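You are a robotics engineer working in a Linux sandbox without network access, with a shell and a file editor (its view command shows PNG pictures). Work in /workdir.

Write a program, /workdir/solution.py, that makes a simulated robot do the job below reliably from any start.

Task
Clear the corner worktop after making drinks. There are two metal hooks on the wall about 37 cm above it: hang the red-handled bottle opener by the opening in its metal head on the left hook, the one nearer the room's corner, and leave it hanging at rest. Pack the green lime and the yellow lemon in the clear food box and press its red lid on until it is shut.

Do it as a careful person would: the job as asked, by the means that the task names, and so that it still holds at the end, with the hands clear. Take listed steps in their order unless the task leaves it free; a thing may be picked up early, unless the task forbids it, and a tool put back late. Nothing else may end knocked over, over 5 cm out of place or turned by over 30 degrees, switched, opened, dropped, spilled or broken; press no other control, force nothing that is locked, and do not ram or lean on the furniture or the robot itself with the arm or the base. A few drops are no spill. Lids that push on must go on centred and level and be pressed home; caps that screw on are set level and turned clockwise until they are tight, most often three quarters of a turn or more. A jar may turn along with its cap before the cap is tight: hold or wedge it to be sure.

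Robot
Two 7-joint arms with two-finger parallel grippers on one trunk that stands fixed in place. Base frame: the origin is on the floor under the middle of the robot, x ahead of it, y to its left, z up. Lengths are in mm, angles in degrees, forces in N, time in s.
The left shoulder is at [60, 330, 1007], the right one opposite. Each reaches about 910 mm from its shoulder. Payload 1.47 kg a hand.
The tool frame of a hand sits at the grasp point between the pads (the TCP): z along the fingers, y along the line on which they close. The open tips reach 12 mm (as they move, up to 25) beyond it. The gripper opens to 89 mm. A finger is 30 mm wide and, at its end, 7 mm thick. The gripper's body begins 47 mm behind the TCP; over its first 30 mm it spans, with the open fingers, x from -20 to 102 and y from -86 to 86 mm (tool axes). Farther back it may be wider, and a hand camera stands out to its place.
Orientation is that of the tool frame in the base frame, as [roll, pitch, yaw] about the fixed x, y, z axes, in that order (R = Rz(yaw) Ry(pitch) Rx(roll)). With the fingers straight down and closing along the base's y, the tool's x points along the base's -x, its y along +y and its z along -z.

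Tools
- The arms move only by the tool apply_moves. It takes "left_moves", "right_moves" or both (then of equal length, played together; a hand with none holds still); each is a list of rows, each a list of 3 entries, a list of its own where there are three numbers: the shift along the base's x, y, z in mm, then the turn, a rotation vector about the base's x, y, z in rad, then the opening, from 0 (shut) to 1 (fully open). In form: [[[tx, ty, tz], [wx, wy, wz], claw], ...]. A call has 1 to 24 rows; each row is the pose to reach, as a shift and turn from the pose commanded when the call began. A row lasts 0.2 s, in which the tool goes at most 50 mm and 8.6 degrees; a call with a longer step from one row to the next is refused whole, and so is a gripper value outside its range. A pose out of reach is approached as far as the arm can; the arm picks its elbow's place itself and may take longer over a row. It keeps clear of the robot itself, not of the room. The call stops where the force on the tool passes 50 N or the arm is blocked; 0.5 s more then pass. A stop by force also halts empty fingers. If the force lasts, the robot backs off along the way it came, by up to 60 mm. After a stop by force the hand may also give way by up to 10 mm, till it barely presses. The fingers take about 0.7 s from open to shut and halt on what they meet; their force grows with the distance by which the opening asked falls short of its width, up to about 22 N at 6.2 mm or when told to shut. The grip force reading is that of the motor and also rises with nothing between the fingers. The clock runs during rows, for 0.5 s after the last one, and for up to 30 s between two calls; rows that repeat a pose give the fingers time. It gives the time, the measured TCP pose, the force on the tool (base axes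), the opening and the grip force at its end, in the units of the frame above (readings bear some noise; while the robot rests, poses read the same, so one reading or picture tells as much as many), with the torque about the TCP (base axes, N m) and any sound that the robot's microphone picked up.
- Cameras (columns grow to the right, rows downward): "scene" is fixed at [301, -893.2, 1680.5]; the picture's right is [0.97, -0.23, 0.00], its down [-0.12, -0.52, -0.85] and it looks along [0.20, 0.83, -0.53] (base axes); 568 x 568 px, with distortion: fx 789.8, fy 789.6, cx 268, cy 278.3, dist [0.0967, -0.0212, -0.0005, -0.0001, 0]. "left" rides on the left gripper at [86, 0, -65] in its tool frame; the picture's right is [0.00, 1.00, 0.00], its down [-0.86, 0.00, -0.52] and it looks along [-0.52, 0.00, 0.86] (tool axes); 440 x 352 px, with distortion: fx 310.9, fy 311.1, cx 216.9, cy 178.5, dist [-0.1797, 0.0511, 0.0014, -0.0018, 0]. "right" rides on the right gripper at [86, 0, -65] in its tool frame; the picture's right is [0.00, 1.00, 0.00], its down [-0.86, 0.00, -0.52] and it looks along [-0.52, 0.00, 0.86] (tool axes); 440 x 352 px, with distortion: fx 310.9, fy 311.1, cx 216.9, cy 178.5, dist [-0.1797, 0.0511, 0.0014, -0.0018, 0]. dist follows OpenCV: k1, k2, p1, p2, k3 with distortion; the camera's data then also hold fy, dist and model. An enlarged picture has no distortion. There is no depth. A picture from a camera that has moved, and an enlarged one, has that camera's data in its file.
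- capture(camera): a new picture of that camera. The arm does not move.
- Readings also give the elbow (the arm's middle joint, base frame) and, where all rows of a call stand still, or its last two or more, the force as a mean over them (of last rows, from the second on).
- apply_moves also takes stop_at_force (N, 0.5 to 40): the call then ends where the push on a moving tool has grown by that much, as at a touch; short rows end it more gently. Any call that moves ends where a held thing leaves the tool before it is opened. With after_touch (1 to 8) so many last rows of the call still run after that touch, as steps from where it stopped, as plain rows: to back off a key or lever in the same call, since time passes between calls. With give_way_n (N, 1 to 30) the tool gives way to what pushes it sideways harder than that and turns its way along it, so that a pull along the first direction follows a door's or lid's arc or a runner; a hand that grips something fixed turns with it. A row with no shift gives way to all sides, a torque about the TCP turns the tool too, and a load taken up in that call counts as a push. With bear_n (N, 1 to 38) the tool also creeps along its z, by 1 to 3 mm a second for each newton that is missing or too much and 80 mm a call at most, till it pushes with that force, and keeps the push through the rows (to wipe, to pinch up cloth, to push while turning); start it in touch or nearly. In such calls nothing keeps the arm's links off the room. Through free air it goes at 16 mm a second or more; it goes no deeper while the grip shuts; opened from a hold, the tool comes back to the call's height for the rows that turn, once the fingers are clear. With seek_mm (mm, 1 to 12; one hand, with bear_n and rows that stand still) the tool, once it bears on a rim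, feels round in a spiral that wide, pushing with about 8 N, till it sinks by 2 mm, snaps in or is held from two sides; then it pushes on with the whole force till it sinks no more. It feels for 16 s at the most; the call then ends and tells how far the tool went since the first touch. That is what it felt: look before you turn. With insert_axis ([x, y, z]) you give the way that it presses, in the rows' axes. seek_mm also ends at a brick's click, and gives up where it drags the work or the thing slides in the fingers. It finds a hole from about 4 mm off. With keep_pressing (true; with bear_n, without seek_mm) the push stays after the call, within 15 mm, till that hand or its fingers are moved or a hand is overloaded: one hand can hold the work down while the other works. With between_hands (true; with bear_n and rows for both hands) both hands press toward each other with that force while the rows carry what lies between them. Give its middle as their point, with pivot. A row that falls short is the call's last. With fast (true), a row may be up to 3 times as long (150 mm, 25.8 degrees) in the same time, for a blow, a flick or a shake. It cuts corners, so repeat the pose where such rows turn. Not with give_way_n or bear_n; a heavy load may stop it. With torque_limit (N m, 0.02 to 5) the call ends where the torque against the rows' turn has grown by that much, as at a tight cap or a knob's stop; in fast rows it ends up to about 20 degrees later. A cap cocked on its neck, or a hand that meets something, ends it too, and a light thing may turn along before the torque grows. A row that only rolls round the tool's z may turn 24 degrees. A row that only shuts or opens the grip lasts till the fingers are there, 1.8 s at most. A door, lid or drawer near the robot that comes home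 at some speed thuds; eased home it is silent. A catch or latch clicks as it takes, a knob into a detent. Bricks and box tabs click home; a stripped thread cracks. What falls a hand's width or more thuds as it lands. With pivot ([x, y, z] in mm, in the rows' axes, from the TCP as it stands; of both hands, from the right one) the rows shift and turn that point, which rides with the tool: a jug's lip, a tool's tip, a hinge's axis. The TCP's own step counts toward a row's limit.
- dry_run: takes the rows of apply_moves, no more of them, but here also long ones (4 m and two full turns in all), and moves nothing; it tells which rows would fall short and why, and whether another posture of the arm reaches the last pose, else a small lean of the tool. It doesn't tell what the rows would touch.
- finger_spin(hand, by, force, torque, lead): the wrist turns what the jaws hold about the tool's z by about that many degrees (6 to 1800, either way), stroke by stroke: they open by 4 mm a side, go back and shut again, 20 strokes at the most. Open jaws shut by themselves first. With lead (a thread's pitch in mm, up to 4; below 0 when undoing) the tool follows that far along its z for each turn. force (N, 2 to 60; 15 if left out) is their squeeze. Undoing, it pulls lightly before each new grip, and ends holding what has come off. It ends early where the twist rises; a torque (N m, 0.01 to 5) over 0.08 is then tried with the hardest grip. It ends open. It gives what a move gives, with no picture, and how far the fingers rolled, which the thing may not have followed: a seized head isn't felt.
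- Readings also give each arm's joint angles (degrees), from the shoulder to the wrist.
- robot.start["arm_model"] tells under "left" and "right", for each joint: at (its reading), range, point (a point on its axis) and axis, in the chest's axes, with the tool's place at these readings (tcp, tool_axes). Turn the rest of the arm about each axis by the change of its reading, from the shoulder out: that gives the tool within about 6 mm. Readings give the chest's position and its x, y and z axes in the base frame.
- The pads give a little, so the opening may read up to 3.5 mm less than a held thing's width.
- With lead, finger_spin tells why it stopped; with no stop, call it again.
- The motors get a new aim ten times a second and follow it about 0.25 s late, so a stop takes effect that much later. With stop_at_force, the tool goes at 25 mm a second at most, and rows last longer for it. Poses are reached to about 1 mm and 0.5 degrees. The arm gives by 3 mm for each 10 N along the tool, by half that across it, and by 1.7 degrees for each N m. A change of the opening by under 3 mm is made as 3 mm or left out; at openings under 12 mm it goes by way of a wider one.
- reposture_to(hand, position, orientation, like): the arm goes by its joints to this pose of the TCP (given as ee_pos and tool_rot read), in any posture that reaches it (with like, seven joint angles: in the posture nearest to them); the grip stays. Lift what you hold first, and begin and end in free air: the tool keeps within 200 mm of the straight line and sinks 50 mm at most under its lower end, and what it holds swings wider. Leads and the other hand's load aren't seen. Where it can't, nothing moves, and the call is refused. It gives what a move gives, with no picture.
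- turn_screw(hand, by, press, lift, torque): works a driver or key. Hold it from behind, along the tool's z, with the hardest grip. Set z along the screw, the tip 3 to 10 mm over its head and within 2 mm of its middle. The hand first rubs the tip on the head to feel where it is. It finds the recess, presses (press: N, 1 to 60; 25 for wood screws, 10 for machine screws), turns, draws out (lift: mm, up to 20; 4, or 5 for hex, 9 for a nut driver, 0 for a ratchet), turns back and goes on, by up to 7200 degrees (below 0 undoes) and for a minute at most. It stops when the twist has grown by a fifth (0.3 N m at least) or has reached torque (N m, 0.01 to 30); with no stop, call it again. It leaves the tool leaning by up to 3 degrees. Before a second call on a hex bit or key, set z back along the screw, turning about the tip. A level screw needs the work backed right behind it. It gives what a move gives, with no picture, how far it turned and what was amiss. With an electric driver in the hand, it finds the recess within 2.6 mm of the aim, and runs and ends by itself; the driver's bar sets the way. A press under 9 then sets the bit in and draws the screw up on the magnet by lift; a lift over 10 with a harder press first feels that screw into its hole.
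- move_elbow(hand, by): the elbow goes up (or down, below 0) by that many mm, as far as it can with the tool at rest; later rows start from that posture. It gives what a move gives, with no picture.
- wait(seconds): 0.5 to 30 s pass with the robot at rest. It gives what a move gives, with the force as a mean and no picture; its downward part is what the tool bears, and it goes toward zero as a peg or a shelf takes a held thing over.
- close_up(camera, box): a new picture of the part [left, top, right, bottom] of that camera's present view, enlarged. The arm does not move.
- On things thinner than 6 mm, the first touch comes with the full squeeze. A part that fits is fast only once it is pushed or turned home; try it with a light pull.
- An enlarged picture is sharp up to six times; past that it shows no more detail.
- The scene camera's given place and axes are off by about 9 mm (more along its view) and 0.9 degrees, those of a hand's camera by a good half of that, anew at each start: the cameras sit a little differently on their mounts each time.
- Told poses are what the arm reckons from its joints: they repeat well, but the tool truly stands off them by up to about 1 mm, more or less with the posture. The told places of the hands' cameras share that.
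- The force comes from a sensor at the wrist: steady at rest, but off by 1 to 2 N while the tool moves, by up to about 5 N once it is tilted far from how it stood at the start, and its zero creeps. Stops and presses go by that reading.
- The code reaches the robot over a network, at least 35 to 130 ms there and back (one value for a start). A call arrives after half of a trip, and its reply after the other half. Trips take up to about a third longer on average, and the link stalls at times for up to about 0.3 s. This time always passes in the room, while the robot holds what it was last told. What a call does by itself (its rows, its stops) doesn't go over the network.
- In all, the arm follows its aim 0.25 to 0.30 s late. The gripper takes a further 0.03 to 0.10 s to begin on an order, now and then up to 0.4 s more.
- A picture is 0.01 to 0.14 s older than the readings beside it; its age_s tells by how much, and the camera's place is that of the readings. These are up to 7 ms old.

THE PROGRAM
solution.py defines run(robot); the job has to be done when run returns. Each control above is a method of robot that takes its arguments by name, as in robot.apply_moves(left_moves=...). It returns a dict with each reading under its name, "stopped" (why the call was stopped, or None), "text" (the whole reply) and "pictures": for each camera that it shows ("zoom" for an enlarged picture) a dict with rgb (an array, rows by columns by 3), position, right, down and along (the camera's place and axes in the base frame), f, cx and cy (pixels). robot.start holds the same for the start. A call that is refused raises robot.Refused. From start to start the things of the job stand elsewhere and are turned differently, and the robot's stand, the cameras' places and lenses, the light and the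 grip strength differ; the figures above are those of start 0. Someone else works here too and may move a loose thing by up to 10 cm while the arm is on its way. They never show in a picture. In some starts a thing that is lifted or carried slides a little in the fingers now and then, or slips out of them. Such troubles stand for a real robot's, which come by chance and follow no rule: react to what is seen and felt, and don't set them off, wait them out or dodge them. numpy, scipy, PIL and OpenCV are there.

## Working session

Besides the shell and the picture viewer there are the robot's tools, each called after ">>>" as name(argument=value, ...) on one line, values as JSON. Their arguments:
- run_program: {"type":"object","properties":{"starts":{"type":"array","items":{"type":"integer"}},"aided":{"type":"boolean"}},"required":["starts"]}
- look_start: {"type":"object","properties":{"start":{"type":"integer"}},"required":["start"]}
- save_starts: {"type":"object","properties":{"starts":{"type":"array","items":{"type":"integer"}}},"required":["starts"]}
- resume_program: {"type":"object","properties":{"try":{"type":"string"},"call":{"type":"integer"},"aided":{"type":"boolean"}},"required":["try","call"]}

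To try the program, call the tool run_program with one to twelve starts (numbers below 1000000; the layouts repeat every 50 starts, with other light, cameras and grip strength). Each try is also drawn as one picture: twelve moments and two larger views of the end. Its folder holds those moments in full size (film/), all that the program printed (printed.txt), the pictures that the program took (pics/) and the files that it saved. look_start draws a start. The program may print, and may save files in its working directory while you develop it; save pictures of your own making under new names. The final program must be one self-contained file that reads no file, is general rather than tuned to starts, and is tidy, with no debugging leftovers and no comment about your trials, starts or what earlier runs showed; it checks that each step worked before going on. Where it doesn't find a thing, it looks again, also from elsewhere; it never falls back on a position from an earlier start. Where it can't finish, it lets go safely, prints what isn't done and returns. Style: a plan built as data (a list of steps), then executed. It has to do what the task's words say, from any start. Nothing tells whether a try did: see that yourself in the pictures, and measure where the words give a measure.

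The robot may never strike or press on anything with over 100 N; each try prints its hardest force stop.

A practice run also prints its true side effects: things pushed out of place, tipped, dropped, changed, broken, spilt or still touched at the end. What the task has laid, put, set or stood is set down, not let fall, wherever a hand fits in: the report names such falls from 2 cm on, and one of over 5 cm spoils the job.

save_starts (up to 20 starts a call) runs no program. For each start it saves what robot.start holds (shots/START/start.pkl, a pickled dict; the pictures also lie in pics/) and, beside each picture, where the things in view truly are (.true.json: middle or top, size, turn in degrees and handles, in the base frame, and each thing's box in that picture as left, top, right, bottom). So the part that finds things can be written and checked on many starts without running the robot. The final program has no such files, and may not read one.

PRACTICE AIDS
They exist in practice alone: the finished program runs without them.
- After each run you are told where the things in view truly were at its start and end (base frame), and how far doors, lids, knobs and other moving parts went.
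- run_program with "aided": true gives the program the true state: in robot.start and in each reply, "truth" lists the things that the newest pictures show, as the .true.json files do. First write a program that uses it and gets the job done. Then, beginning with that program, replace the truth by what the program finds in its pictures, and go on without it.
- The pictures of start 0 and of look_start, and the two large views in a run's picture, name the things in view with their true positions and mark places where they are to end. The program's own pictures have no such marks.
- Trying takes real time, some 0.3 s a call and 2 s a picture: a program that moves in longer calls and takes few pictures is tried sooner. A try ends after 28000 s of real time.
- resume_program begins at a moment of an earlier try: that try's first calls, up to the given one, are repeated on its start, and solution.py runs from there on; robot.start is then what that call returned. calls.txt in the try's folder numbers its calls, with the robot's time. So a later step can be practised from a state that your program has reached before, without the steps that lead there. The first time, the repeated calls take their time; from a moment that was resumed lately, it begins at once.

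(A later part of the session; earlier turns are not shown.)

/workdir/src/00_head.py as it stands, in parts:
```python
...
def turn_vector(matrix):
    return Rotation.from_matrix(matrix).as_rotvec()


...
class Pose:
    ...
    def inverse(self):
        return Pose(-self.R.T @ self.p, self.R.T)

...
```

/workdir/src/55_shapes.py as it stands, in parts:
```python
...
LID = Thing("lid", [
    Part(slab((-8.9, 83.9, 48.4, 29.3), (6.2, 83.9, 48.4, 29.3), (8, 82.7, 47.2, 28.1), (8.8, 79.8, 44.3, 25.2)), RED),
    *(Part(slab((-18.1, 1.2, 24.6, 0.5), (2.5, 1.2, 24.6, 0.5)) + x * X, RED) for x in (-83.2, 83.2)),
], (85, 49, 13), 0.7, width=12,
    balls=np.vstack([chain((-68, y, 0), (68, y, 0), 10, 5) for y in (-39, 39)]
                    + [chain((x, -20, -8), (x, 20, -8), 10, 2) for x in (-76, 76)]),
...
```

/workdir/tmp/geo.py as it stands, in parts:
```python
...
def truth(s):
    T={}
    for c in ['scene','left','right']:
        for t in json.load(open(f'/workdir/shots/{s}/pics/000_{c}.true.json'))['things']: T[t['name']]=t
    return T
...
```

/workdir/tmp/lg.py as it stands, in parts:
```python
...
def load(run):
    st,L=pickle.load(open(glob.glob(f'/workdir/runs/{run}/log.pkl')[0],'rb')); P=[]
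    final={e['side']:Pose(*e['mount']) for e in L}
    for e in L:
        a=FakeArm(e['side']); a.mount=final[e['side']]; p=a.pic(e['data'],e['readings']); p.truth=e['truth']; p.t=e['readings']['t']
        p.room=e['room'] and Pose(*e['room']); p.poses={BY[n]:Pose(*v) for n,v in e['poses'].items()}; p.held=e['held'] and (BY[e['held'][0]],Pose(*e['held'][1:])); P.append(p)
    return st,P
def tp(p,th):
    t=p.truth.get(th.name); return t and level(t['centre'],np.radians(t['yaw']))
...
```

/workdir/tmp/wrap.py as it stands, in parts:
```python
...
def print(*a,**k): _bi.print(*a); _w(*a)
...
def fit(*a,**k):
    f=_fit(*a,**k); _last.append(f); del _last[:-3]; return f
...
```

View /workdir/runs/030_start13/film.png

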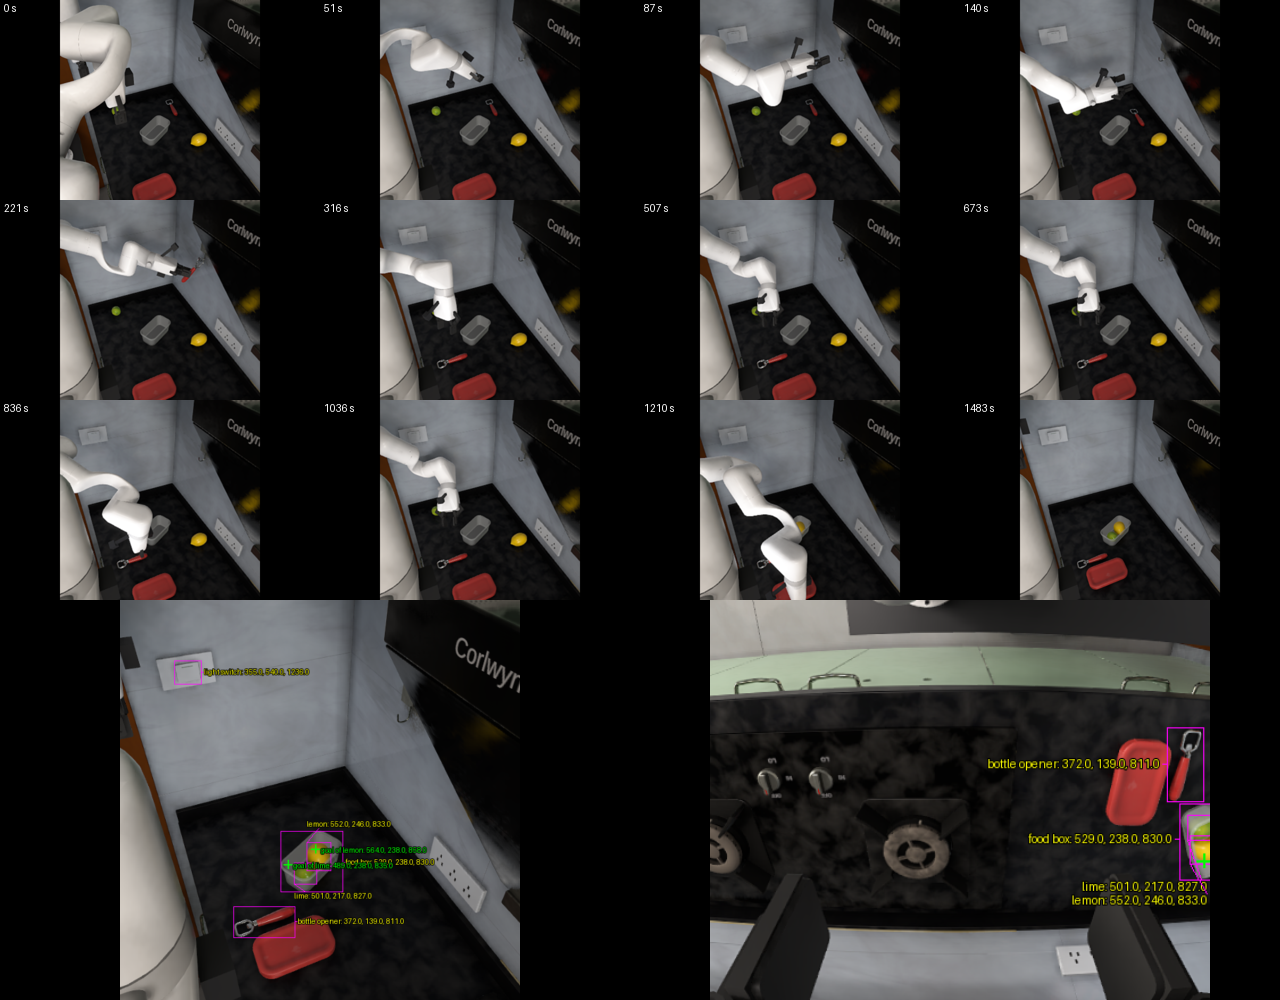

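```bash
cd /workdir; cat runs/030_start5/dev.txt | cut -c1-170 | awk 'NR>9' | grep -v "bear \|not reach" | head -120
```

```text
  74.9 #3 food box seen 1.00/1.00 [708.1 2.5 830. ] err [-6.9 -0.5 -0. ] 0°
  74.9 #3 lid seen 0.89/1.00 [557.5 -181.2 813.1] err [-1.5 -1.2 0.1] -2°
  74.9 #3 bottle opener seen 0.84/1.00 [847.4 258.4 811.5] err [-10.6 -2.6 -0.5] -5°
  74.9 #3 lime seen 0.82/1.00 [491.7 208.2 823. ] err [-4.3 -2.8 0. ] -2°
  74.9 #3 lemon seen 0.94/1.00 [841.2 -236. 828. ] err [-2.8 -2. -0. ] 2°
  74.9 STEP find the left hook (real 64s, call 56)
 114.8 hook [921.8 108.2 1220.8] [-5. -290.4 420.8]
 114.8 STEP hang the bottle opener (real 101s, call 89)
 114.8 grasp bottle opener None 0.7s
 114.8 grasp bottle opener ('left', [0.34, -0.02, -0.94], 'k0', 'o44') 0.4s
 131.3 #7 bottle opener seen 0.74/1.00 [857.8 261.1 811.5] moved 11 err [-0.2 0.1 -0.5] -1°
 136.4 #8 bottle opener seen 0.70/1.00 [858. 261.4 811.4] moved 0 err [0. 0.4 -0.6] -1°
 147.0 ! apply_moves stopped in row 9 (left hand): the arm was blocked (forearm on something outside); the commanded pose is now the measured one None
 148.1 ! apply_moves stopped in row 3 (left hand): the arm was blocked (forearm on something outside); the commanded pose is now the measured one None
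Setback: the left hand was stopped: stopped in row 3 (left hand): the arm was blocked (forearm on something outside); the commanded pose is now the measured one.
 148.1 SET DOWN bottle opener
 158.3 travel left True shunned 0 10s [60. 26. -23. 93. -6. 76. 41.]
 166.8 feel left 12.0 [0.2 -0.2 12. ] [491.9 21.7 831.6] [0.6 0. 1. ]
 168.2 let go bottle opener True w 21.7->37.4 [506.7 28.3 811.5] in box [0.3 -0.2 0.8]
 172.1 grasp bottle opener ('left', [0.26, -0.17, -0.95], 'k0', 'o44') 8.4s
 185.2 #9 bottle opener seen 0.73/1.00 [507.6 29.5 811.4] moved 1 err [-0.4 0.5 -0.6] -0°
 190.3 #10 bottle opener seen 0.77/1.00 [506.3 29.3 811.1] moved 1 err [-1.7 0.3 -0.9] -0°
 200.9 #11 in hand 0.75 [13.5 -0.1 25.8] [-167.1 -3.2 -15.1] w 22.0 err [-3. 0.6 -0.8] -0°
Setback: the left arm finds no free way.
 200.9 SET DOWN bottle opener
 212.9 feel left 8.6 [0. -0.1 8.6] [488.8 32.7 830.5] [0. -0.5 0.8]
 214.4 let go bottle opener True w 22.0->38.5 [506.7 28.2 808. ] in box [0.1 -1.4 2. ]
 218.1 grasp bottle opener ('left', [0.26, -0.17, -0.95], 'k0', 'o44') 8.0s
 229.5 #12 bottle opener seen 0.76/1.00 [509.2 28.4 811.3] moved 3 err [-0.8 0.4 -0.7] -0°
 234.6 #13 bottle opener seen 0.75/1.00 [508.3 28.4 811.1] moved 1 err [-1.7 0.4 -0.9] -0°
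 245.6 #14 in hand 0.72 [13.5 -0.3 24.5] [-145.2 -4.2 -17. ] w 22.0 err [-2.4 0.7 -0.6] 1°
 253.5 travel left True shunned 0 8s [46. 28. -60. 61. 60. 82. -3.]
 254.6 #15 in hand 0.58 [13.6 -0.4 24.2] [-145.4 -4. -17.1] w 22.0 err [-2.3 0.4 -0.7] 1°
 255.8 travel left True shunned 0 1s [46. 28. -60. 61. 60. 82. -3.]
 273.6 feel left 4.9 [-1.1 0.4 4.8] [871.8 119.9 1091. ] [0.1 -0.1 2.1]
 275.0 let go bottle opener True w 22.0->46.5 [891.5 108.7 1107.2] in box [0.6 -0.4 1.2]
 292.5 STEP pack the lime (real 306s, call 192)
 292.5 DRAG food box
 310.0 #18 food box seen 1.00/0.83 [715.2 3.8 829.2] moved 7 err [0.2 0.8 -0.8] 0°
 310.0 DRAG food box
 316.8 #19 food box seen 1.00/0.89 [715.4 3.6 829.2] moved 0 err [0.4 0.6 -0.8] 0°
 325.8 feel left 11.7 [-0.7 1.6 11.6] [716.5 3.4 833.2] [-0.3 0.1 1.4]
 344.9 #20 lid seen 0.85/0.82 [562.7 -179.9 813.4] moved 5 err [3.7 0.1 0.4] -3°
 344.9 #20 food box seen 1.00/1.00 [644.7 21.9 830.7] err [0.7 -0.1 0.7] 1°
 344.9 grasp lime ('left', [0.0, 0.0, -1.0], 'k0', 'o68') 0.8s
 354.4 #21 lime seen 0.83/1.00 [499.5 211. 823.1] moved 8 err [3.5 -0. 0.1] -1°
 359.2 #22 lime seen 0.78/1.00 [499.4 210.9 822.9] moved 0 err [3.4 -0.1 -0.1] 3°
 369.9 #23 in hand 0.71 [-1.7 0. 16.9] [179.7 0.8 -8.3] w 44.8 err [1.2 -0.7 -2.6] 2°
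 374.7 #24 in hand 0.77 [-1.9 -0. 17.1] [179.6 0.8 -9.6] w 44.8 err [1.6 -0.1 -2.5] 2°
 374.7 #24 food box seen 0.96/0.53 [644.3 22.5 829.8] moved 1 err [0.3 0.5 -0.2] 0°
 377.6 #25 in hand 0.83 [-2. 0.1 17.2] [179.6 0.5 -10.2] w 44.8 err [0.9 -0.6 -2.8] 2°
 377.6 #25 food box seen 0.85/0.76 [645.1 21.7 829.4] moved 1 err [1.1 -0.3 -0.6] 0°
 386.7 let go lime True w 44.8->51.1 [654.1 52.4 829.8] in box [31.8 -3.3 0.4] [0.2 -0.2 0.5]
 395.9 #26 food box seen 1.00/1.00 [644.3 22.3 830.4] moved 0 err [0.3 -0.7 0.4] 0°
 395.9 #26 lime seen 0.93/1.00 [655.7 51.9 827.1] moved 2 err [1.7 -1.1 0.1] -2°
 395.9 STEP pack the lemon (real 426s, call 259)
 395.9 grasp lemon ('right', [0.5, 0.02, -0.87], 'k0', 'o78') 0.3s
 426.7 #27 lemon seen 0.85/1.00 [841. -233.8 828. ] moved 2 err [-3. 0.2 0. ] -0°
 431.5 #28 lemon seen 0.79/1.00 [840.9 -233.5 827.8] moved 0 err [-3.1 0.5 -0.2] -0°
 442.1 #29 in hand 0.85 [-3. -0.1 16.9] [-1. 150.3 -0. ] w 54.2 err [-4. 0.3 -3.6] -1°
 452.8 #30 in hand 0.79 [-3.2 0.1 16.7] [-0.1 149.5 0.2] w 54.2 err [3.9 -4.6 -1.2] -1°
 452.8 #30 food box seen 1.00/0.51 [643.4 22. 829.8] moved 1 err [-0.6 -1. -0.2] 0°
 452.8 #30 lime seen 0.93/0.59 [654.6 51.3 827.1] moved 1 err [0.6 -1.7 0.1] 2°
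 455.7 #31 in hand 0.81 [-3.4 0. 17.1] [-0.4 149. 0.1] w 54.2 err [4.1 -4.4 -1.6] -1°
 455.7 #31 food box seen 1.00/0.71 [643.5 22.5 829.6] moved 1 err [-0.5 -0.5 -0.4] 0°
 455.7 #31 lime seen 0.97/1.00 [654.3 52.1 827.3] moved 1 err [0.3 -0.9 0.3] -3°
 464.9 let go lemon True w 54.2->59.8 [637.8 -11.3 841.3] in box [-34.3 -0.6 11.7] [0.9 0.4 1.9]
 481.5 #32 food box seen 1.00/1.00 [640.3 19.9 830.1] moved 4 err [-0.7 0.9 0.1] -0°
 481.5 #32 food box seen 1.00/1.00 [640.3 19.9 830.1] moved 0 err [-0.7 0.9 0.1] -0°
 481.5 #32 lemon seen 0.90/1.00 [636.9 -19.4 832. ] moved 8 err [3.9 -3.4 -4. ] -0°
 481.5 STEP put the lid on (real 521s, call 310)
 481.5 DRAG food box
 499.5 #33 food box seen 0.97/0.96 [639.8 19.5 830.1] moved 1 err [-1.2 0.5 0.1] -0°
 507.5 feel left 40.9 [-4.4 5.2 40.3] [643.4 17.7 864. ] [-0.5 -0.4 0.5]
 523.1 #34 lime seen 1.00/1.00 [595.7 58.9 823. ] moved 57 err [1.7 -0.1 -4. ] 1°
 523.1 #34 lemon seen 0.82/1.00 [593.9 -14.1 828. ] moved 44 err [5.9 -3.1 -6. ] -4°
 523.1 #34 food box seen 0.97/1.00 [588.7 23.7 830.5] err [-0.3 -1.3 0.5] 0°
 523.1 grasp lid ('right', [0.0, 0.0, -1.0], 'k0', 'o34') 0.5s
 530.5 #35 lemon seen 0.90/1.00 [592.5 -13.2 832.1] moved 4 err [4.5 -2.2 -1.9] 15°
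 530.5 #35 lid seen 0.81/0.95 [559.8 -179.8 813.7] moved 2 err [0.8 0.2 0.7] -0°
 535.5 #36 lid seen 0.68/0.90 [560.2 -179.4 813. ] moved 1 err [1.2 0.6 0. ] -0°
 542.3 feel left 6.5 [0.1 0. 6.5] [548.4 -136.9 843.1] [-0.5 -0.6 0.8]
 547.2 #37 in hand 0.96 [-10.6 -42.6 30.5] [-0.2 176.7 0.6] w 11.9 err [-0.4 -0. -0.7] -0°
 560.4 ! reposture_to stopped (right hand): the held thing left the tool; the commanded pose is now the measured one None
Setback: the lid slipped out of the hand.
 580.1 #41 inspect lid 0.82 (array([654.8, 89.4, 838.8]), 'tilt 41', 'err [-0.2 0.4 0.8] -0°')
 580.1 grasp lid None 0.1s
 580.1 grasp lid None 0.1s
 580.1 DRAG lid
 601.7 #42 lid seen 0.91/0.81 [654.7 89.1 839. ] moved 0 err [-0.3 0.1 1. ] -0°
 614.3 feel left 4.9 [-1.7 -0.1 4.6] [660.4 90.6 868.3] [-0.3 0.4 1.2]
 638.9 #44 lemon seen 0.82/0.75 [561.1 -26.4 832. ] moved 34 err [3.1 -0.4 -2. ] -10°
 648.2 #46 inspect lid 0.82 (array([570.2, 90.4, 839.2]), 'tilt 41', 'err [-0.8 0.4 1.2] 0°')
 648.2 grasp lid ('left', [-0.46, -0.46, -0.76], 'k0', 'o34') 0.2s
 684.2 #47 lid seen 0.87/0.89 [571.7 88.9 839.1] moved 2 err [0.7 -1.1 1.1] 0°
 689.0 #48 lid seen 0.99/0.90 [571.2 89.1 838.6] moved 1 err [0.2 -0.9 0.6] 0°
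 703.0 #49 in hand 0.84 [-12.7 -42.4 29. ] [-0.1 -179.6 -0.4] w 11.9 err [0.7 -0.7 0.5] 1°
 709.7 travel left True shunned 0 7s [38. 43. -18. 55. 12. 83. -65.]
 710.8 #50 in hand 0.96 [-12.7 -42.5 29.4] [0.1 -179.7 -0.9] w 11.9 err [-0.6 -0.7 -0. ] 0°
 710.8 #50 food box seen 0.99/0.94 [541.9 3.1 829.6] moved 52 err [0.9 -0.9 -0.4] -0°
 710.8 #50 lime seen 0.80/1.00 [531.7 36. 826.8] moved 1 err [3.7 -1. -0.2] 9°
 714.6 #51 in hand 0.85 [-12.7 -42.5 29.6] [0. -179.8 -1. ] w 11.9 err [0. -0.6 -0.5] -0°
 714.6 #51 food box seen 1.00/0.69 [541.8 3.2 829.4] moved 0 err [0.8 -0.8 -0.6] 0°
 714.6 #51 lime seen 0.85/0.80 [532.4 36.1 826.9] moved 1 err [4.4 -0.9 -0.1] 7°
 727.4 feel left 6.9 [0.5 0.3 6.9] [514.7 -28. 891.3] [0.4 0.6 0.6]
 728.5 #52 in hand 0.89 [-12.7 -42.6 29.4] [0.1 -179.5 -2.1] w 11.9 err [-0.4 -1.1 -1. ] 0°
 730.1 let go lid True w 11.9->24.1 [543.6 4.9 862. ] in box [0.5 -2.4 32.6] [0.4 0.1 0.6]
 746.7 STEP press the lid shut (real 819s, call 484)
 752.1 #54 lid seen 0.98/0.82 [544.4 6.2 862. ] moved 1 err [0.4 0.2 -0. ] -0°
 760.4 feel left 7.2 [0.5 0.5 7.1] [543.5 6.8 890.3] [0. 0.9 1.1]
 768.3 ! apply_moves None snap
 770.8 ! apply_moves None pop
 782.2 #56 lid seen 0.99/0.81 [542.5 6.2 861. ] moved 1 err [-0.5 0.2 0. ] -1°
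 790.4 feel left 6.6 [-0.6 0.2 6.5] [540.9 6.5 889.7] [0.8 0.5 0.8]
 798.3 ! apply_moves None snap
 800.7 ! apply_moves None pop
 812.6 #58 lid seen 0.99/0.86 [542.8 6.7 860.7] moved 1 err [-0.2 0.7 -0.3] -0°
 820.9 feel left 6.1 [0.1 0. 6.1] [542. 7. 889.3] [0.8 0.2 1.1]
 826.1 ! apply_moves None snap
 828.6 ! apply_moves None pop
```

```bash
cd /workdir; cat runs/030_start7/dev.txt | cut -c1-170 | awk 'NR>14' | grep -v "not reach" | head -85
```

```text
  66.6 STEP find the left hook (real 57s, call 43)
 121.1 hook [921.6 157.9 1221.7] [-5. -294.3 421.7]
 121.1 STEP hang the bottle opener (real 103s, call 88)
 121.1 grasp bottle opener ('left', [0.34, -0.36, -0.87], 'k20', 'o56') 1.7s
 138.3 #7 bottle opener seen 0.71/1.00 [846.5 229.7 811.5] moved 6 err [-1.5 3.7 -0.5] -1°
 139.8 grasp bottle opener None 0.6s
 139.8 grasp bottle opener ('left', [0.31, 0.15, -0.94], 'k0', 'o44') 0.5s
 149.7 #8 bottle opener seen 0.71/1.00 [847. 227.6 811.4] moved 2 err [-1. 1.6 -0.6] -1°
 154.7 #9 bottle opener seen 0.61/1.00 [847.1 227.1 811.2] moved 1 err [-0.9 1.1 -0.8] -1°
 165.2 #10 in hand 0.78 [16.8 0.3 19.6] [142.8 1.2 -1.6] w 22.1 err [-0.7 -0.9 2. ] -2°
 165.2 SET DOWN bottle opener
 174.5 travel left True shunned 0 9s [31. 31. -11. 85. -8. 99. 67.]
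 182.7 feel left 14.4 [0.3 0.3 14.4] [503.4 197.7 829.9] [0. 0.2 0.3]
 184.1 let go bottle opener True w 22.1->38.0 [506.5 217.7 813.9] in box [0.5 1.1 1.7]
 187.8 grasp bottle opener ('left', [0.3, 0.06, -0.95], 'k0', 'o44') 5.4s
 199.2 #11 bottle opener seen 0.89/1.00 [500.9 221.2 811.4] moved 7 err [-1.1 -0.8 -0.6] -0°
 204.3 #12 bottle opener seen 0.88/1.00 [500.1 220.8 811.2] moved 1 err [-1.9 -1.2 -0.8] -0°
 215.0 #13 in hand 0.84 [14.7 -0.1 25.8] [-172.4 -1. -23.1] w 22.1 err [-2.1 -1.2 -1.2] 0°
 222.6 #14 in hand 0.60 [13.5 -0. 24.7] [-171.6 -0.8 -19. ] w 22.1 err [-4. 0.4 -0.8] 0°
 234.2 feel left 1.9 [0.2 0. -1.9] [817.6 160.9 1147.9] [-0.2 0.5 0.1]
 243.6 feel left 2.4 [-0.3 -0.1 2.4] [868.6 160.7 1090.3] [0.1 0.7 -0.5]
 245.0 let go bottle opener True w 22.1->46.5 [891.9 157.8 1105.9] in box [0.1 0.7 -0.7]
 257.4 STEP pack the lime (real 255s, call 174)
 257.4 grasp lime ('left', [0.0, 0.0, -1.0], 'k0', 'o68') 0.7s
 271.3 #18 lime seen 0.93/1.00 [656.5 218.3 823. ] moved 2 err [-0.5 2.3 0. ] -4°
 276.0 #19 lime seen 0.91/1.00 [656.3 219.3 822.9] moved 1 err [-0.7 3.3 -0.1] -2°
 286.8 #20 in hand 0.97 [-2.5 0.3 18. ] [179.7 -6.4 -7.4] w 44.9 err [-0.3 0.7 -3.3] 3°
 292.7 #21 in hand 0.81 [-3.2 0.3 18.6] [-179.7 5.5 7.9] w 44.9 err [-0.1 0.5 -3.2] 2°
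 292.7 #21 food box seen 0.76/0.49 [484.9 16.9 830. ] moved 2 err [-0.1 -0.1 -0. ] -0°
 295.5 #22 in hand 0.95 [-3.1 0.3 18.6] [179.7 -7.2 -7.4] w 44.9 err [-0.3 0.5 -3.5] 3°
 295.5 #22 food box seen 0.70/0.69 [484.4 18.7 830. ] moved 2 err [-0.6 1.7 0. ] -0°
 304.4 let go lime True w 44.9->51.3 [517.3 17.1 830. ] in box [32.7 -3.8 0. ] [-0.2 0.3 -0.2]
 311.2 #23 food box seen 0.94/1.00 [485. 17.8 829.8] moved 0 err [-1. 0.8 -0.2] -0°
 311.2 #23 lime seen 0.88/1.00 [516.1 19.8 827. ] moved 3 err [-1.9 2.8 -0. ] -9°
 311.2 STEP pack the lemon (real 316s, call 212)
 311.2 grasp lemon ('right', [0.21, -0.03, -0.98], 'k0', 'o78') 0.4s
 334.9 #24 lemon seen 0.84/1.00 [763.3 -81.2 827.9] moved 3 err [-1.7 -0.2 -0.1] -0°
 339.6 #25 lemon seen 0.56/1.00 [763.7 -81.2 827.6] moved 0 err [-1.3 -0.2 -0.4] -2°
 350.1 #26 in hand 0.61 [0.3 0.3 15.2] [-4.3 -167.5 0.3] w 54.1 err [-1.2 -0.6 -1.7] 1°
 355.7 #27 in hand 0.88 [-0.6 0.3 17.6] [-4.6 -165.2 0.3] w 54.1 err [-0.1 0.2 -4. ] 0°
 355.7 #27 food box seen 0.95/0.60 [485.5 16.5 829.6] moved 1 err [-0.5 -0.5 -0.4] -0°
 355.7 #27 lime seen 0.91/1.00 [516.5 18.5 827. ] moved 0 err [-1.5 1.5 -0. ] -8°
 358.8 #28 in hand 0.60 [-0.9 0.3 17.7] [-5.8 -164.5 0.4] w 54.1 err [0.3 -0.2 -4.3] 1°
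 358.8 #28 food box seen 0.93/0.66 [484.9 17.4 829.5] moved 1 err [-1.1 0.4 -0.5] -0°
 358.8 #28 lime seen 0.92/0.51 [515.3 17.9 827. ] moved 2 err [-2.7 0.9 0. ] -11°
 367.8 let go lemon True w 53.6->59.6 [454.9 15.9 842.2] in box [-30. 0.6 12.7] [-0.4 -0.3 0.7]
 382.5 #29 food box seen 0.94/1.00 [484.3 16.5 830.2] moved 0 err [0.3 -0.5 0.2] -0°
 382.5 #29 lemon seen 0.70/1.00 [447.9 15.9 831.8] moved 7 err [-2.1 1.9 -3.2] -3°
 382.5 STEP put the lid on (real 393s, call 256)
 382.5 grasp lid ('right', [0.0, 0.0, -1.0], 'k0', 'o34') 0.2s
 402.3 #30 lid seen 0.81/0.95 [559.6 -130.9 813.7] moved 3 err [0.6 -0.9 0.7] 0°
 407.0 #31 lid seen 0.71/0.91 [560. -131.2 812.8] moved 1 err [1. -1.2 -0.2] 0°
 413.6 feel left 6.6 [-0.3 0.8 6.6] [547.8 -172.9 842.9] [0.7 0.3 0.7]
 416.1 ! apply_moves stopped in row 3 (right hand): the held thing left the tool; the commanded pose is now the measured one None
Setback: the lid slipped out of the hand.
 428.9 #33 lemon seen 0.86/0.59 [442. 20.7 832. ] moved 8 err [-8. 6.7 -3. ] 13°
 435.9 #35 inspect lid 0.97 (array([566.1, -163.7, 814.3]), 'tilt 3', 'err [-0.9 -0.7 1.3] -0°')
 435.9 grasp lid ('right', [0.06, 0.0, -1.0], 'k0', 'o34') 0.2s
 442.6 #36 lid NOT SEEN 0.55/0.95 [567.4 -163.4 813.3] moved 2 err [0.4 -0.4 0.3] 1°
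 448.4 #37 lemon seen 0.89/0.50 [447. 14.6 832. ] moved 8 err [-3. 0.6 -3. ] -9°
 455.2 #39 inspect lid 0.97 (array([566.1, -163.6, 814.2]), 'tilt 3', 'err [-0.9 -0.6 1.2] -0°')
 455.2 grasp lid ('left', [0.06, 0.0, -1.0], 'k0', 'o34') 0.2s
 476.1 #40 lid seen 0.70/0.94 [569.4 -163. 812.8] moved 4 err [2.4 0. -0.2] -2°
 481.3 #41 lid seen 0.73/0.90 [567.4 -162.7 813.4] moved 2 err [0.4 0.3 0.4] -0°
 488.0 feel left 7.2 [0.4 -0.5 7.2] [581.5 -121.2 844.1] [0.1 0.7 0.2]
 494.1 #42 in hand 0.96 [-12.1 42.4 31.9] [0.2 -176.4 0.1] w 12.0 err [-0.2 -0. -0.7] -0°
 497.5 #43 in hand 0.92 [-12.5 43. 29.4] [0.5 -176.4 6.8] w 12.0 err [0.1 -0. -0.5] 0°
 497.5 #43 food box seen 1.00/0.75 [484.3 16.8 829.6] moved 1 err [0.3 -0.2 -0.4] -0°
 497.5 #43 lime seen 0.92/1.00 [516.3 17.4 827. ] moved 3 err [0.3 0.4 0. ] 0°
 501.1 ! apply_moves stopped in row 3 (left hand): the held thing left the tool; the commanded pose is now the measured one None
Setback: the lid slipped out of the hand.
 542.6 #47 inspect lid 0.97 (array([438.1, 71. , 851.8]), 'tilt 38', 'err [0.1 -0. -0.2] -0°')
 542.6 grasp lid ('left', [0.15, -0.6, -0.79], 'k0', 'o34') 0.2s
 557.8 #48 lid seen 0.97/0.82 [439. 71.3 852. ] moved 1 err [1. 0.3 -0. ] 0°
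 562.5 #49 lid seen 0.96/0.90 [438.8 71.2 851.1] moved 1 err [0.8 0.2 -0.9] 0°
 574.3 #50 in hand 0.92 [-12.7 42.4 30.1] [-0.1 179.8 0.1] w 12.0 err [0.7 -0.5 -1. ] -0°
 579.2 #51 in hand 0.91 [-12.7 42.6 30.3] [-0. 179.8 0.1] w 12.0 err [0.1 -0. -1.2] -0°
 579.2 #51 food box seen 0.99/0.69 [484.2 16.2 829.4] moved 1 err [0.2 0.2 -0.6] -0°
 579.2 #51 lime seen 0.96/1.00 [516.5 16. 827. ] moved 1 err [0.5 1. 0. ] -1°
 591.7 feel left 7.6 [0.2 -0.1 7.6] [494.4 57.1 892.3] [0.2 0.4 -0.8]
 592.8 #52 in hand 0.92 [-12.8 42.5 29.8] [-0.1 179.8 -1.7] w 12.0 err [0.4 0.9 -0.4] 0°
 594.3 let go lid True w 12.0->23.9 [484.4 13.9 862.6] in box [0.1 -2.3 33.2] [0.1 0.5 -0.4]
 610.8 STEP press the lid shut (real 634s, call 413)
 616.1 #54 lid seen 0.96/0.90 [483.9 13.1 861.8] moved 0 err [-0.1 0.1 -0.2] -0°
 624.1 feel left 7.5 [0.3 0.3 7.5] [484.2 13.6 890.7] [0.1 0.7 0.3]
```

```bash
cd /workdir; grep -A100 "STEP press" runs/030_start5/dev.txt | cut -c1-130 | grep -v "not reach\|bear 15\|bear 26"; echo; grep -A28 "STEP press" runs/030_start7/dev.txt | cut -c1-130 | grep -v "not reach"
```

```text
 746.7 STEP press the lid shut (real 819s, call 484)
 752.1 #54 lid seen 0.98/0.82 [544.4 6.2 862. ] moved 1 err [0.4 0.2 -0. ] -0°
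 760.4 feel left 7.2 [0.5 0.5 7.1] [543.5 6.8 890.3] [0. 0.9 1.1]
 768.3 ! apply_moves None snap
 768.3 bear 38 [546.2 5.2 887.4] [-10.2 7.1 37.3]
 770.8 ! apply_moves None pop
 782.2 #56 lid seen 0.99/0.81 [542.5 6.2 861. ] moved 1 err [-0.5 0.2 0. ] -1°
 790.4 feel left 6.6 [-0.6 0.2 6.5] [540.9 6.5 889.7] [0.8 0.5 0.8]
 798.3 ! apply_moves None snap
 798.3 bear 38 [545.1 4.2 887.5] [-10.8 5.5 39.4]
 800.7 ! apply_moves None pop
 812.6 #58 lid seen 0.99/0.86 [542.8 6.7 860.7] moved 1 err [-0.2 0.7 -0.3] -0°
 820.9 feel left 6.1 [0.1 0. 6.1] [542. 7. 889.3] [0.8 0.2 1.1]
 826.1 ! apply_moves None snap
 828.6 ! apply_moves None pop
 840.0 #60 lid seen 0.99/0.85 [542.7 7. 860.7] moved 1 err [-0.3 1. -0.3] -0°
 848.4 feel left 6.2 [0.4 -0.3 6.2] [542.6 6.7 889.4] [0.5 -0.1 1.1]
 853.7 ! apply_moves None snap
 867.7 #62 lid seen 0.99/0.84 [542.7 7.6 859.5] moved 1 err [-0.3 0.6 0.5] -0°
 876.2 feel left 4.9 [0. -0. 4.9] [541.6 7.2 888.1] [0.4 0.3 0.9]
 884.1 bear 38 [545.1 5.7 887.5] [-10. 5.8 37.7]
 898.2 #64 lid seen 0.99/0.84 [542.7 7.1 859.2] moved 1 err [-0.3 0.1 0.2] -0°
 906.6 feel left 5.1 [-0.2 0.3 5.1] [541.7 7.5 888.3] [0.6 0. 0.9]
 914.5 bear 38 [545.2 5.5 887.4] [-10. 5.6 37.4]
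Not done: press the lid shut.
 923.4 STEP withdraw the hands (real 1009s, call 578)
END real 1018s

 610.8 STEP press the lid shut (real 634s, call 413)
 616.1 #54 lid seen 0.96/0.90 [483.9 13.1 861.8] moved 0 err [-0.1 0.1 -0.2] -0°
 624.1 feel left 7.5 [0.3 0.3 7.5] [484.2 13.6 890.7] [0.1 0.7 0.3]
 626.7 bear 15 [485.2 12.9 888.6] [-2.5 3.3 14.8]
 629.3 bear 26 [486.3 12.6 888.5] [-5.9 4.6 25.7]
 631.9 ! apply_moves None snap
 631.9 bear 38 [486.9 11.8 887.3] [-9.8 7.8 38.2]
 645.6 #56 lid seen 0.99/0.90 [482.8 14. 859.4] moved 1 err [-0.2 -0. 0.4] -1°
 653.8 feel left 5.0 [-0. -0.2 5. ] [482.8 13.8 888.2] [0. 0.7 0.2]
 656.5 bear 15 [483.6 13.1 887.7] [-3.8 4.3 14.4]
 659.1 bear 26 [484.6 12.6 887.6] [-7.3 6. 26.4]
 661.7 bear 38 [485.7 11.7 887.3] [-9.2 8.3 38.3]
 675.3 #58 lid seen 0.98/0.89 [482.3 14.6 859.3] moved 1 err [-0.7 -0.4 0.3] -1°
 683.5 feel left 4.9 [0.2 0.2 4.9] [482.5 14.5 888.1] [0.2 0.3 0.4]
 686.1 bear 15 [483. 13.7 888. ] [-3.8 3.8 14.3]
 688.8 bear 26 [484.2 13.1 887.7] [-7.2 5.7 26.5]
 691.4 bear 38 [485.3 12.1 887.3] [-10. 8.5 37.4]
 705.2 #60 lid seen 0.98/0.90 [481.5 14.7 859.4] moved 1 err [-0.5 -0.3 0.4] -1°
 713.4 feel left 5.2 [-0.6 -0.2 5.1] [480.8 14.4 888.3] [0.6 0.3 0.1]
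 716.0 bear 15 [481.8 13.7 887.7] [-4.1 3.1 15.5]
 718.8 bear 26 [482.8 13.1 887.5] [-6.6 5.3 24.7]
 721.4 bear 38 [484. 12.3 887.5] [-10.6 9.1 38.7]
 735.2 #62 lid seen 0.99/0.89 [481.2 14.8 859.3] moved 1 err [-0.8 -0.2 0.3] -1°
 743.4 feel left 5.0 [-0.2 0. 5. ] [480.9 14.9 888.2] [0.3 0.7 0.3]
 746.0 bear 15 [482. 14. 887.8] [-4.7 3.3 14.2]
```

View /workdir/runs/030_start5/film.png

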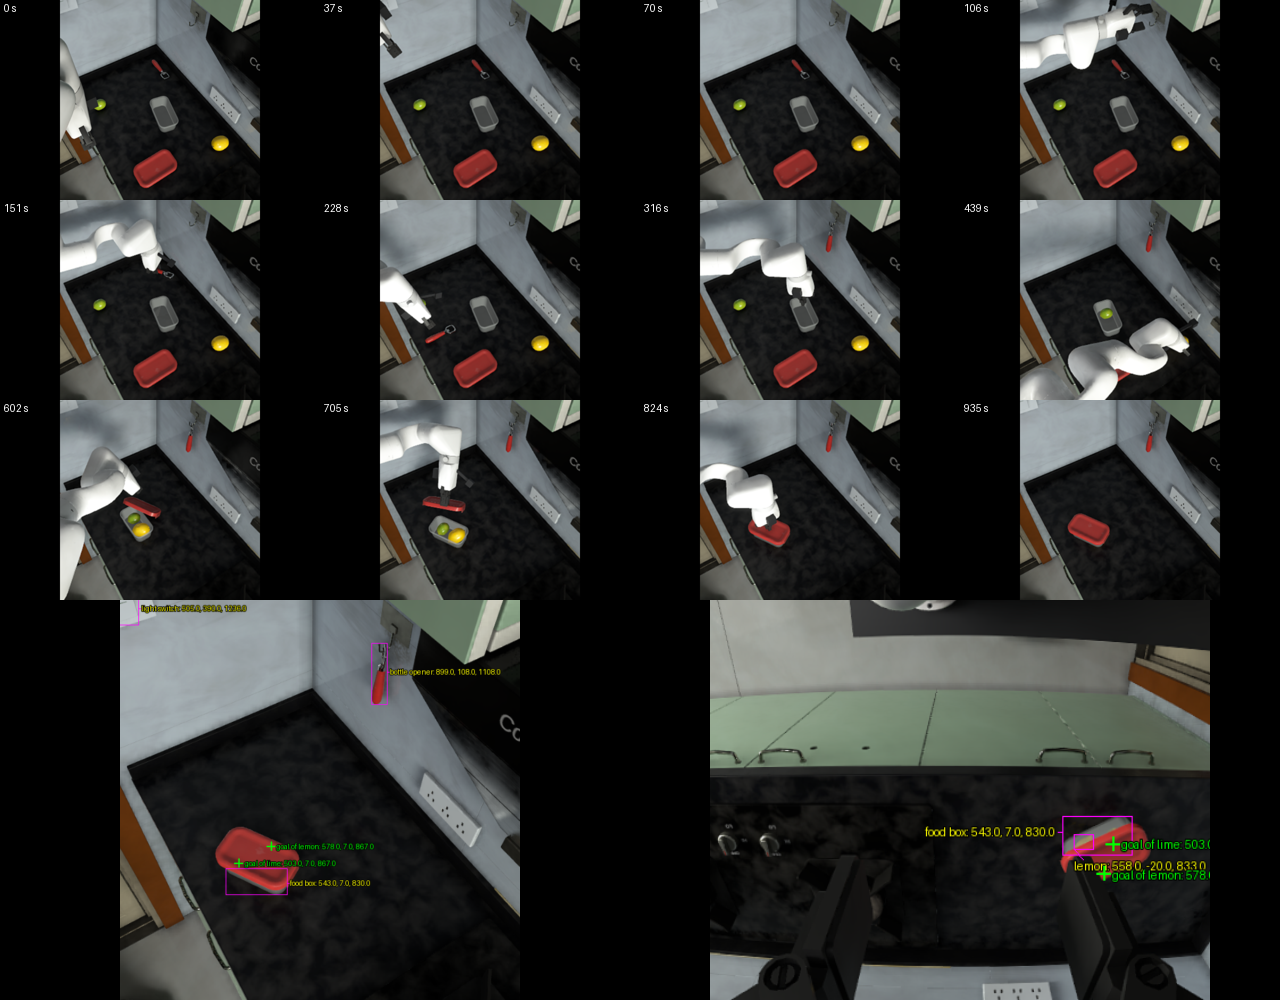

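```bash
cd /workdir; ls runs/030_start5/film; python - <<'EOF'
import cv2,glob,numpy as np
f=sorted(glob.glob('/workdir/runs/030_start5/film/*'))
ims=[]
for k in (8,9):
    im=cv2.imread(f[k]); print(f[k],im.shape)
    c=im[250:430,120:320]; c=cv2.resize(c,None,fx=3,fy=3,interpolation=cv2.INTER_CUBIC); ims.append((255*(c/255.)**0.6).astype('uint8'))
cv2.imwrite('/workdir/tmp/m2.png',np.hstack(ims))
EOF
cd tmp; python lg.py 030_start5 "40,41,42,46,47,50" 3 1 0.6 False
```

```text
00_0s.png
01_37s.png
02_70s.png
03_106s.png
04_151s.png
05_228s.png
06_316s.png
07_439s.png
08_602s.png
09_705s.png
10_824s.png
11_935s.png
/workdir/runs/030_start5/film/08_602s.png (400, 640, 3)
/workdir/runs/030_start5/film/09_705s.png (400, 640, 3)
```

View /workdir/tmp/m1.png

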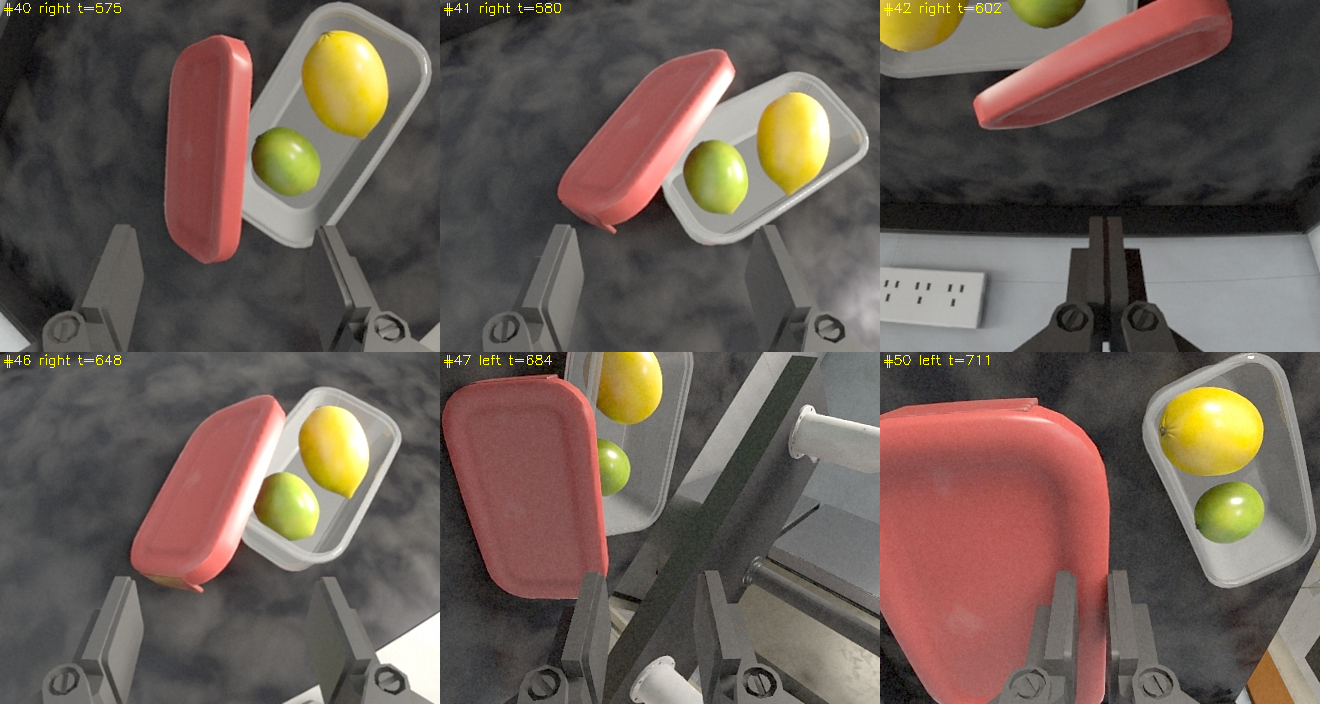

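```bash
cd /workdir/tmp; cat > t.py <<'EOF'
from lg import *
body=LID.parts[:1]
for run,groups in (('030_start1',[(28,29),(32,33),(34,35)]),('030_start13',[(129,130),(133,134),(139,140)]),('030_start7',[(30,31),(34,35),(40,41)]),('030_start5',[(35,36)])):
    st,P=load(run)
    for g in groups:
        pics=[P[i] for i in g]; t=tp(pics[-1],LID)
        out=[]
        for name,parts in (('none',body),('-x',body+LID.parts[1:2]),('+x',body+LID.parts[2:3]),('both',LID.parts)):
            f=fit(pics,parts,t,(5,5,3,.1,.1,.05),8,.7)
            d=t.inverse()@f.pose
            out.append('%s %.2f %s %s'%(name,f.support,d.p,np.degrees(turn_vector(d.R))))
        print(run,g,pics[-1].truth['lid'].get('yaw'),pics[-1].truth['lid'].get('size'));print('   '+'\n   '.join(out))
print(pics[-1].truth['lid'])
EOF
python t.py
```

```text
030_start1 (28, 29) 0.0 [170.0, 98.0, 17.0]
   none 0.97 [ 0.4 -0.8  0.1] [ 0.2 -3.9  0.1]
   -x 0.97 [ 0.8 -0.8  0.3] [-0.  -3.5  0.2]
   +x 0.97 [ 0.4 -0.8  0.1] [ 0.2 -3.9  0.1]
   both 0.97 [ 0.8 -0.8  0.3] [-0.  -3.5  0.2]
030_start1 (32, 33) -7.0 [170.0, 98.0, 17.0]
   none 0.97 [1.5 0.7 0.7] [-0.4 -3.9  0.8]
   -x 0.97 [1.7 0.7 0.6] [-0.4 -3.7  0.7]
   +x 0.97 [1.3 0.7 0.6] [-0.5 -4.2  0.9]
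   both 0.97 [1.5 0.7 0.5] [-0.5 -4.   0.8]
030_start1 (34, 35) -7.0 [170.0, 98.0, 17.0]
   none 0.87 [1.1 0.3 0.5] [-0.7 -3.1  0.5]
   -x 0.87 [1.1 0.3 0.5] [-0.7 -3.1  0.5]
   +x 0.92 [1.3 0.3 0.6] [-0.6 -3.1  0.5]
   both 0.92 [1.3 0.3 0.6] [-0.6 -3.1  0.5]
030_start13 (129, 130) 0.0 [170.0, 98.0, 17.0]
   none 0.96 [-1.3 -1.5  1.4] [ 0.2 -3.7 -0.2]
   -x 0.96 [-1.  -1.5  1.5] [ 0.  -3.3 -0.1]
   +x 0.96 [-1.3 -1.5  1.4] [ 0.2 -3.7 -0.2]
   both 0.96 [-1.  -1.5  1.5] [ 0.  -3.3 -0.1]
030_start13 (133, 134) 1.0 [170.0, 98.0, 17.0]
   none 0.74 [-2.3 -0.5  2.6] [-1.1 -3.4 -0.3]
   -x 0.73 [-2.3 -0.5  2.6] [-1.1 -3.4 -0.3]
   +x 0.73 [-2.5 -0.5  2.5] [-1.2 -3.7 -0.2]
   both 0.74 [-2.5 -0.5  2.5] [-1.2 -3.7 -0.3]
030_start13 (139, 140) 1.0 [170.0, 98.0, 17.0]
   none 0.74 [-2.1 -0.7  2.4] [-0.8 -3.7  0. ]
   -x 0.74 [-2.  -0.7  2.4] [-0.9 -3.6  0. ]
   +x 0.74 [-2.2 -0.7  2.3] [-0.9 -3.9  0.1]
   both 0.74 [-2.1 -0.7  2.3] [-0.9 -3.8  0. ]
030_start7 (30, 31) 0.0 [170.0, 98.0, 17.0]
   none 0.96 [-0.7 -1.   0.8] [-0.2 -3.2 -0.1]
   -x 0.94 [-0.2 -1.   0.8] [-0.1 -3.1 -0. ]
   +x 0.96 [-0.7 -1.   0.8] [-0.2 -3.2 -0.1]
   both 0.94 [-0.2 -1.   0.8] [-0.1 -3.1 -0. ]
030_start7 (34, 35) -2.0 [170.0, 98.0, 17.0]
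   none 0.97 [-1.2 -0.8  1.4] [ 0.5 -3.6 -0.2]
   -x 0.97 [-0.9 -0.8  1.3] [ 0.3 -3.4 -0.2]
   +x 0.97 [-1.2 -0.8  1.4] [ 0.5 -3.6 -0.2]
   both 0.97 [-0.9 -0.8  1.3] [ 0.3 -3.4 -0.2]
030_start7 (40, 41) -2.0 [170.0, 98.0, 17.0]
   none 0.84 [0.3 0.4 0.6] [-0.2 -3.6 -0.3]
   -x 0.84 [0.3 0.4 0.6] [-0.2 -3.6 -0.3]
   +x 0.91 [0.2 0.4 0.6] [-0.2 -3.7 -0.3]
   both 0.91 [0.2 0.4 0.6] [-0.2 -3.7 -0.3]
030_start5 (35, 36) 0.0 [170.0, 98.0, 17.0]
   none 0.94 [-0.4  0.3  1.3] [-0.6 -3.4 -0.1]
   -x 0.94 [0.1 0.2 1.3] [-0.6 -3.1 -0.1]
   +x 0.94 [-0.4  0.3  1.3] [-0.6 -3.4 -0.1]
   both 0.94 [0.1 0.2 1.3] [-0.6 -3.1 -0.1]
{'name': 'lid', 'centre': [559.0, -180.0, 813.0], 'size': [170.0, 98.0, 17.0], 'yaw': 0.0, 'tilt': 3, 'foot_top_z': [800.0, 827.0]}
```

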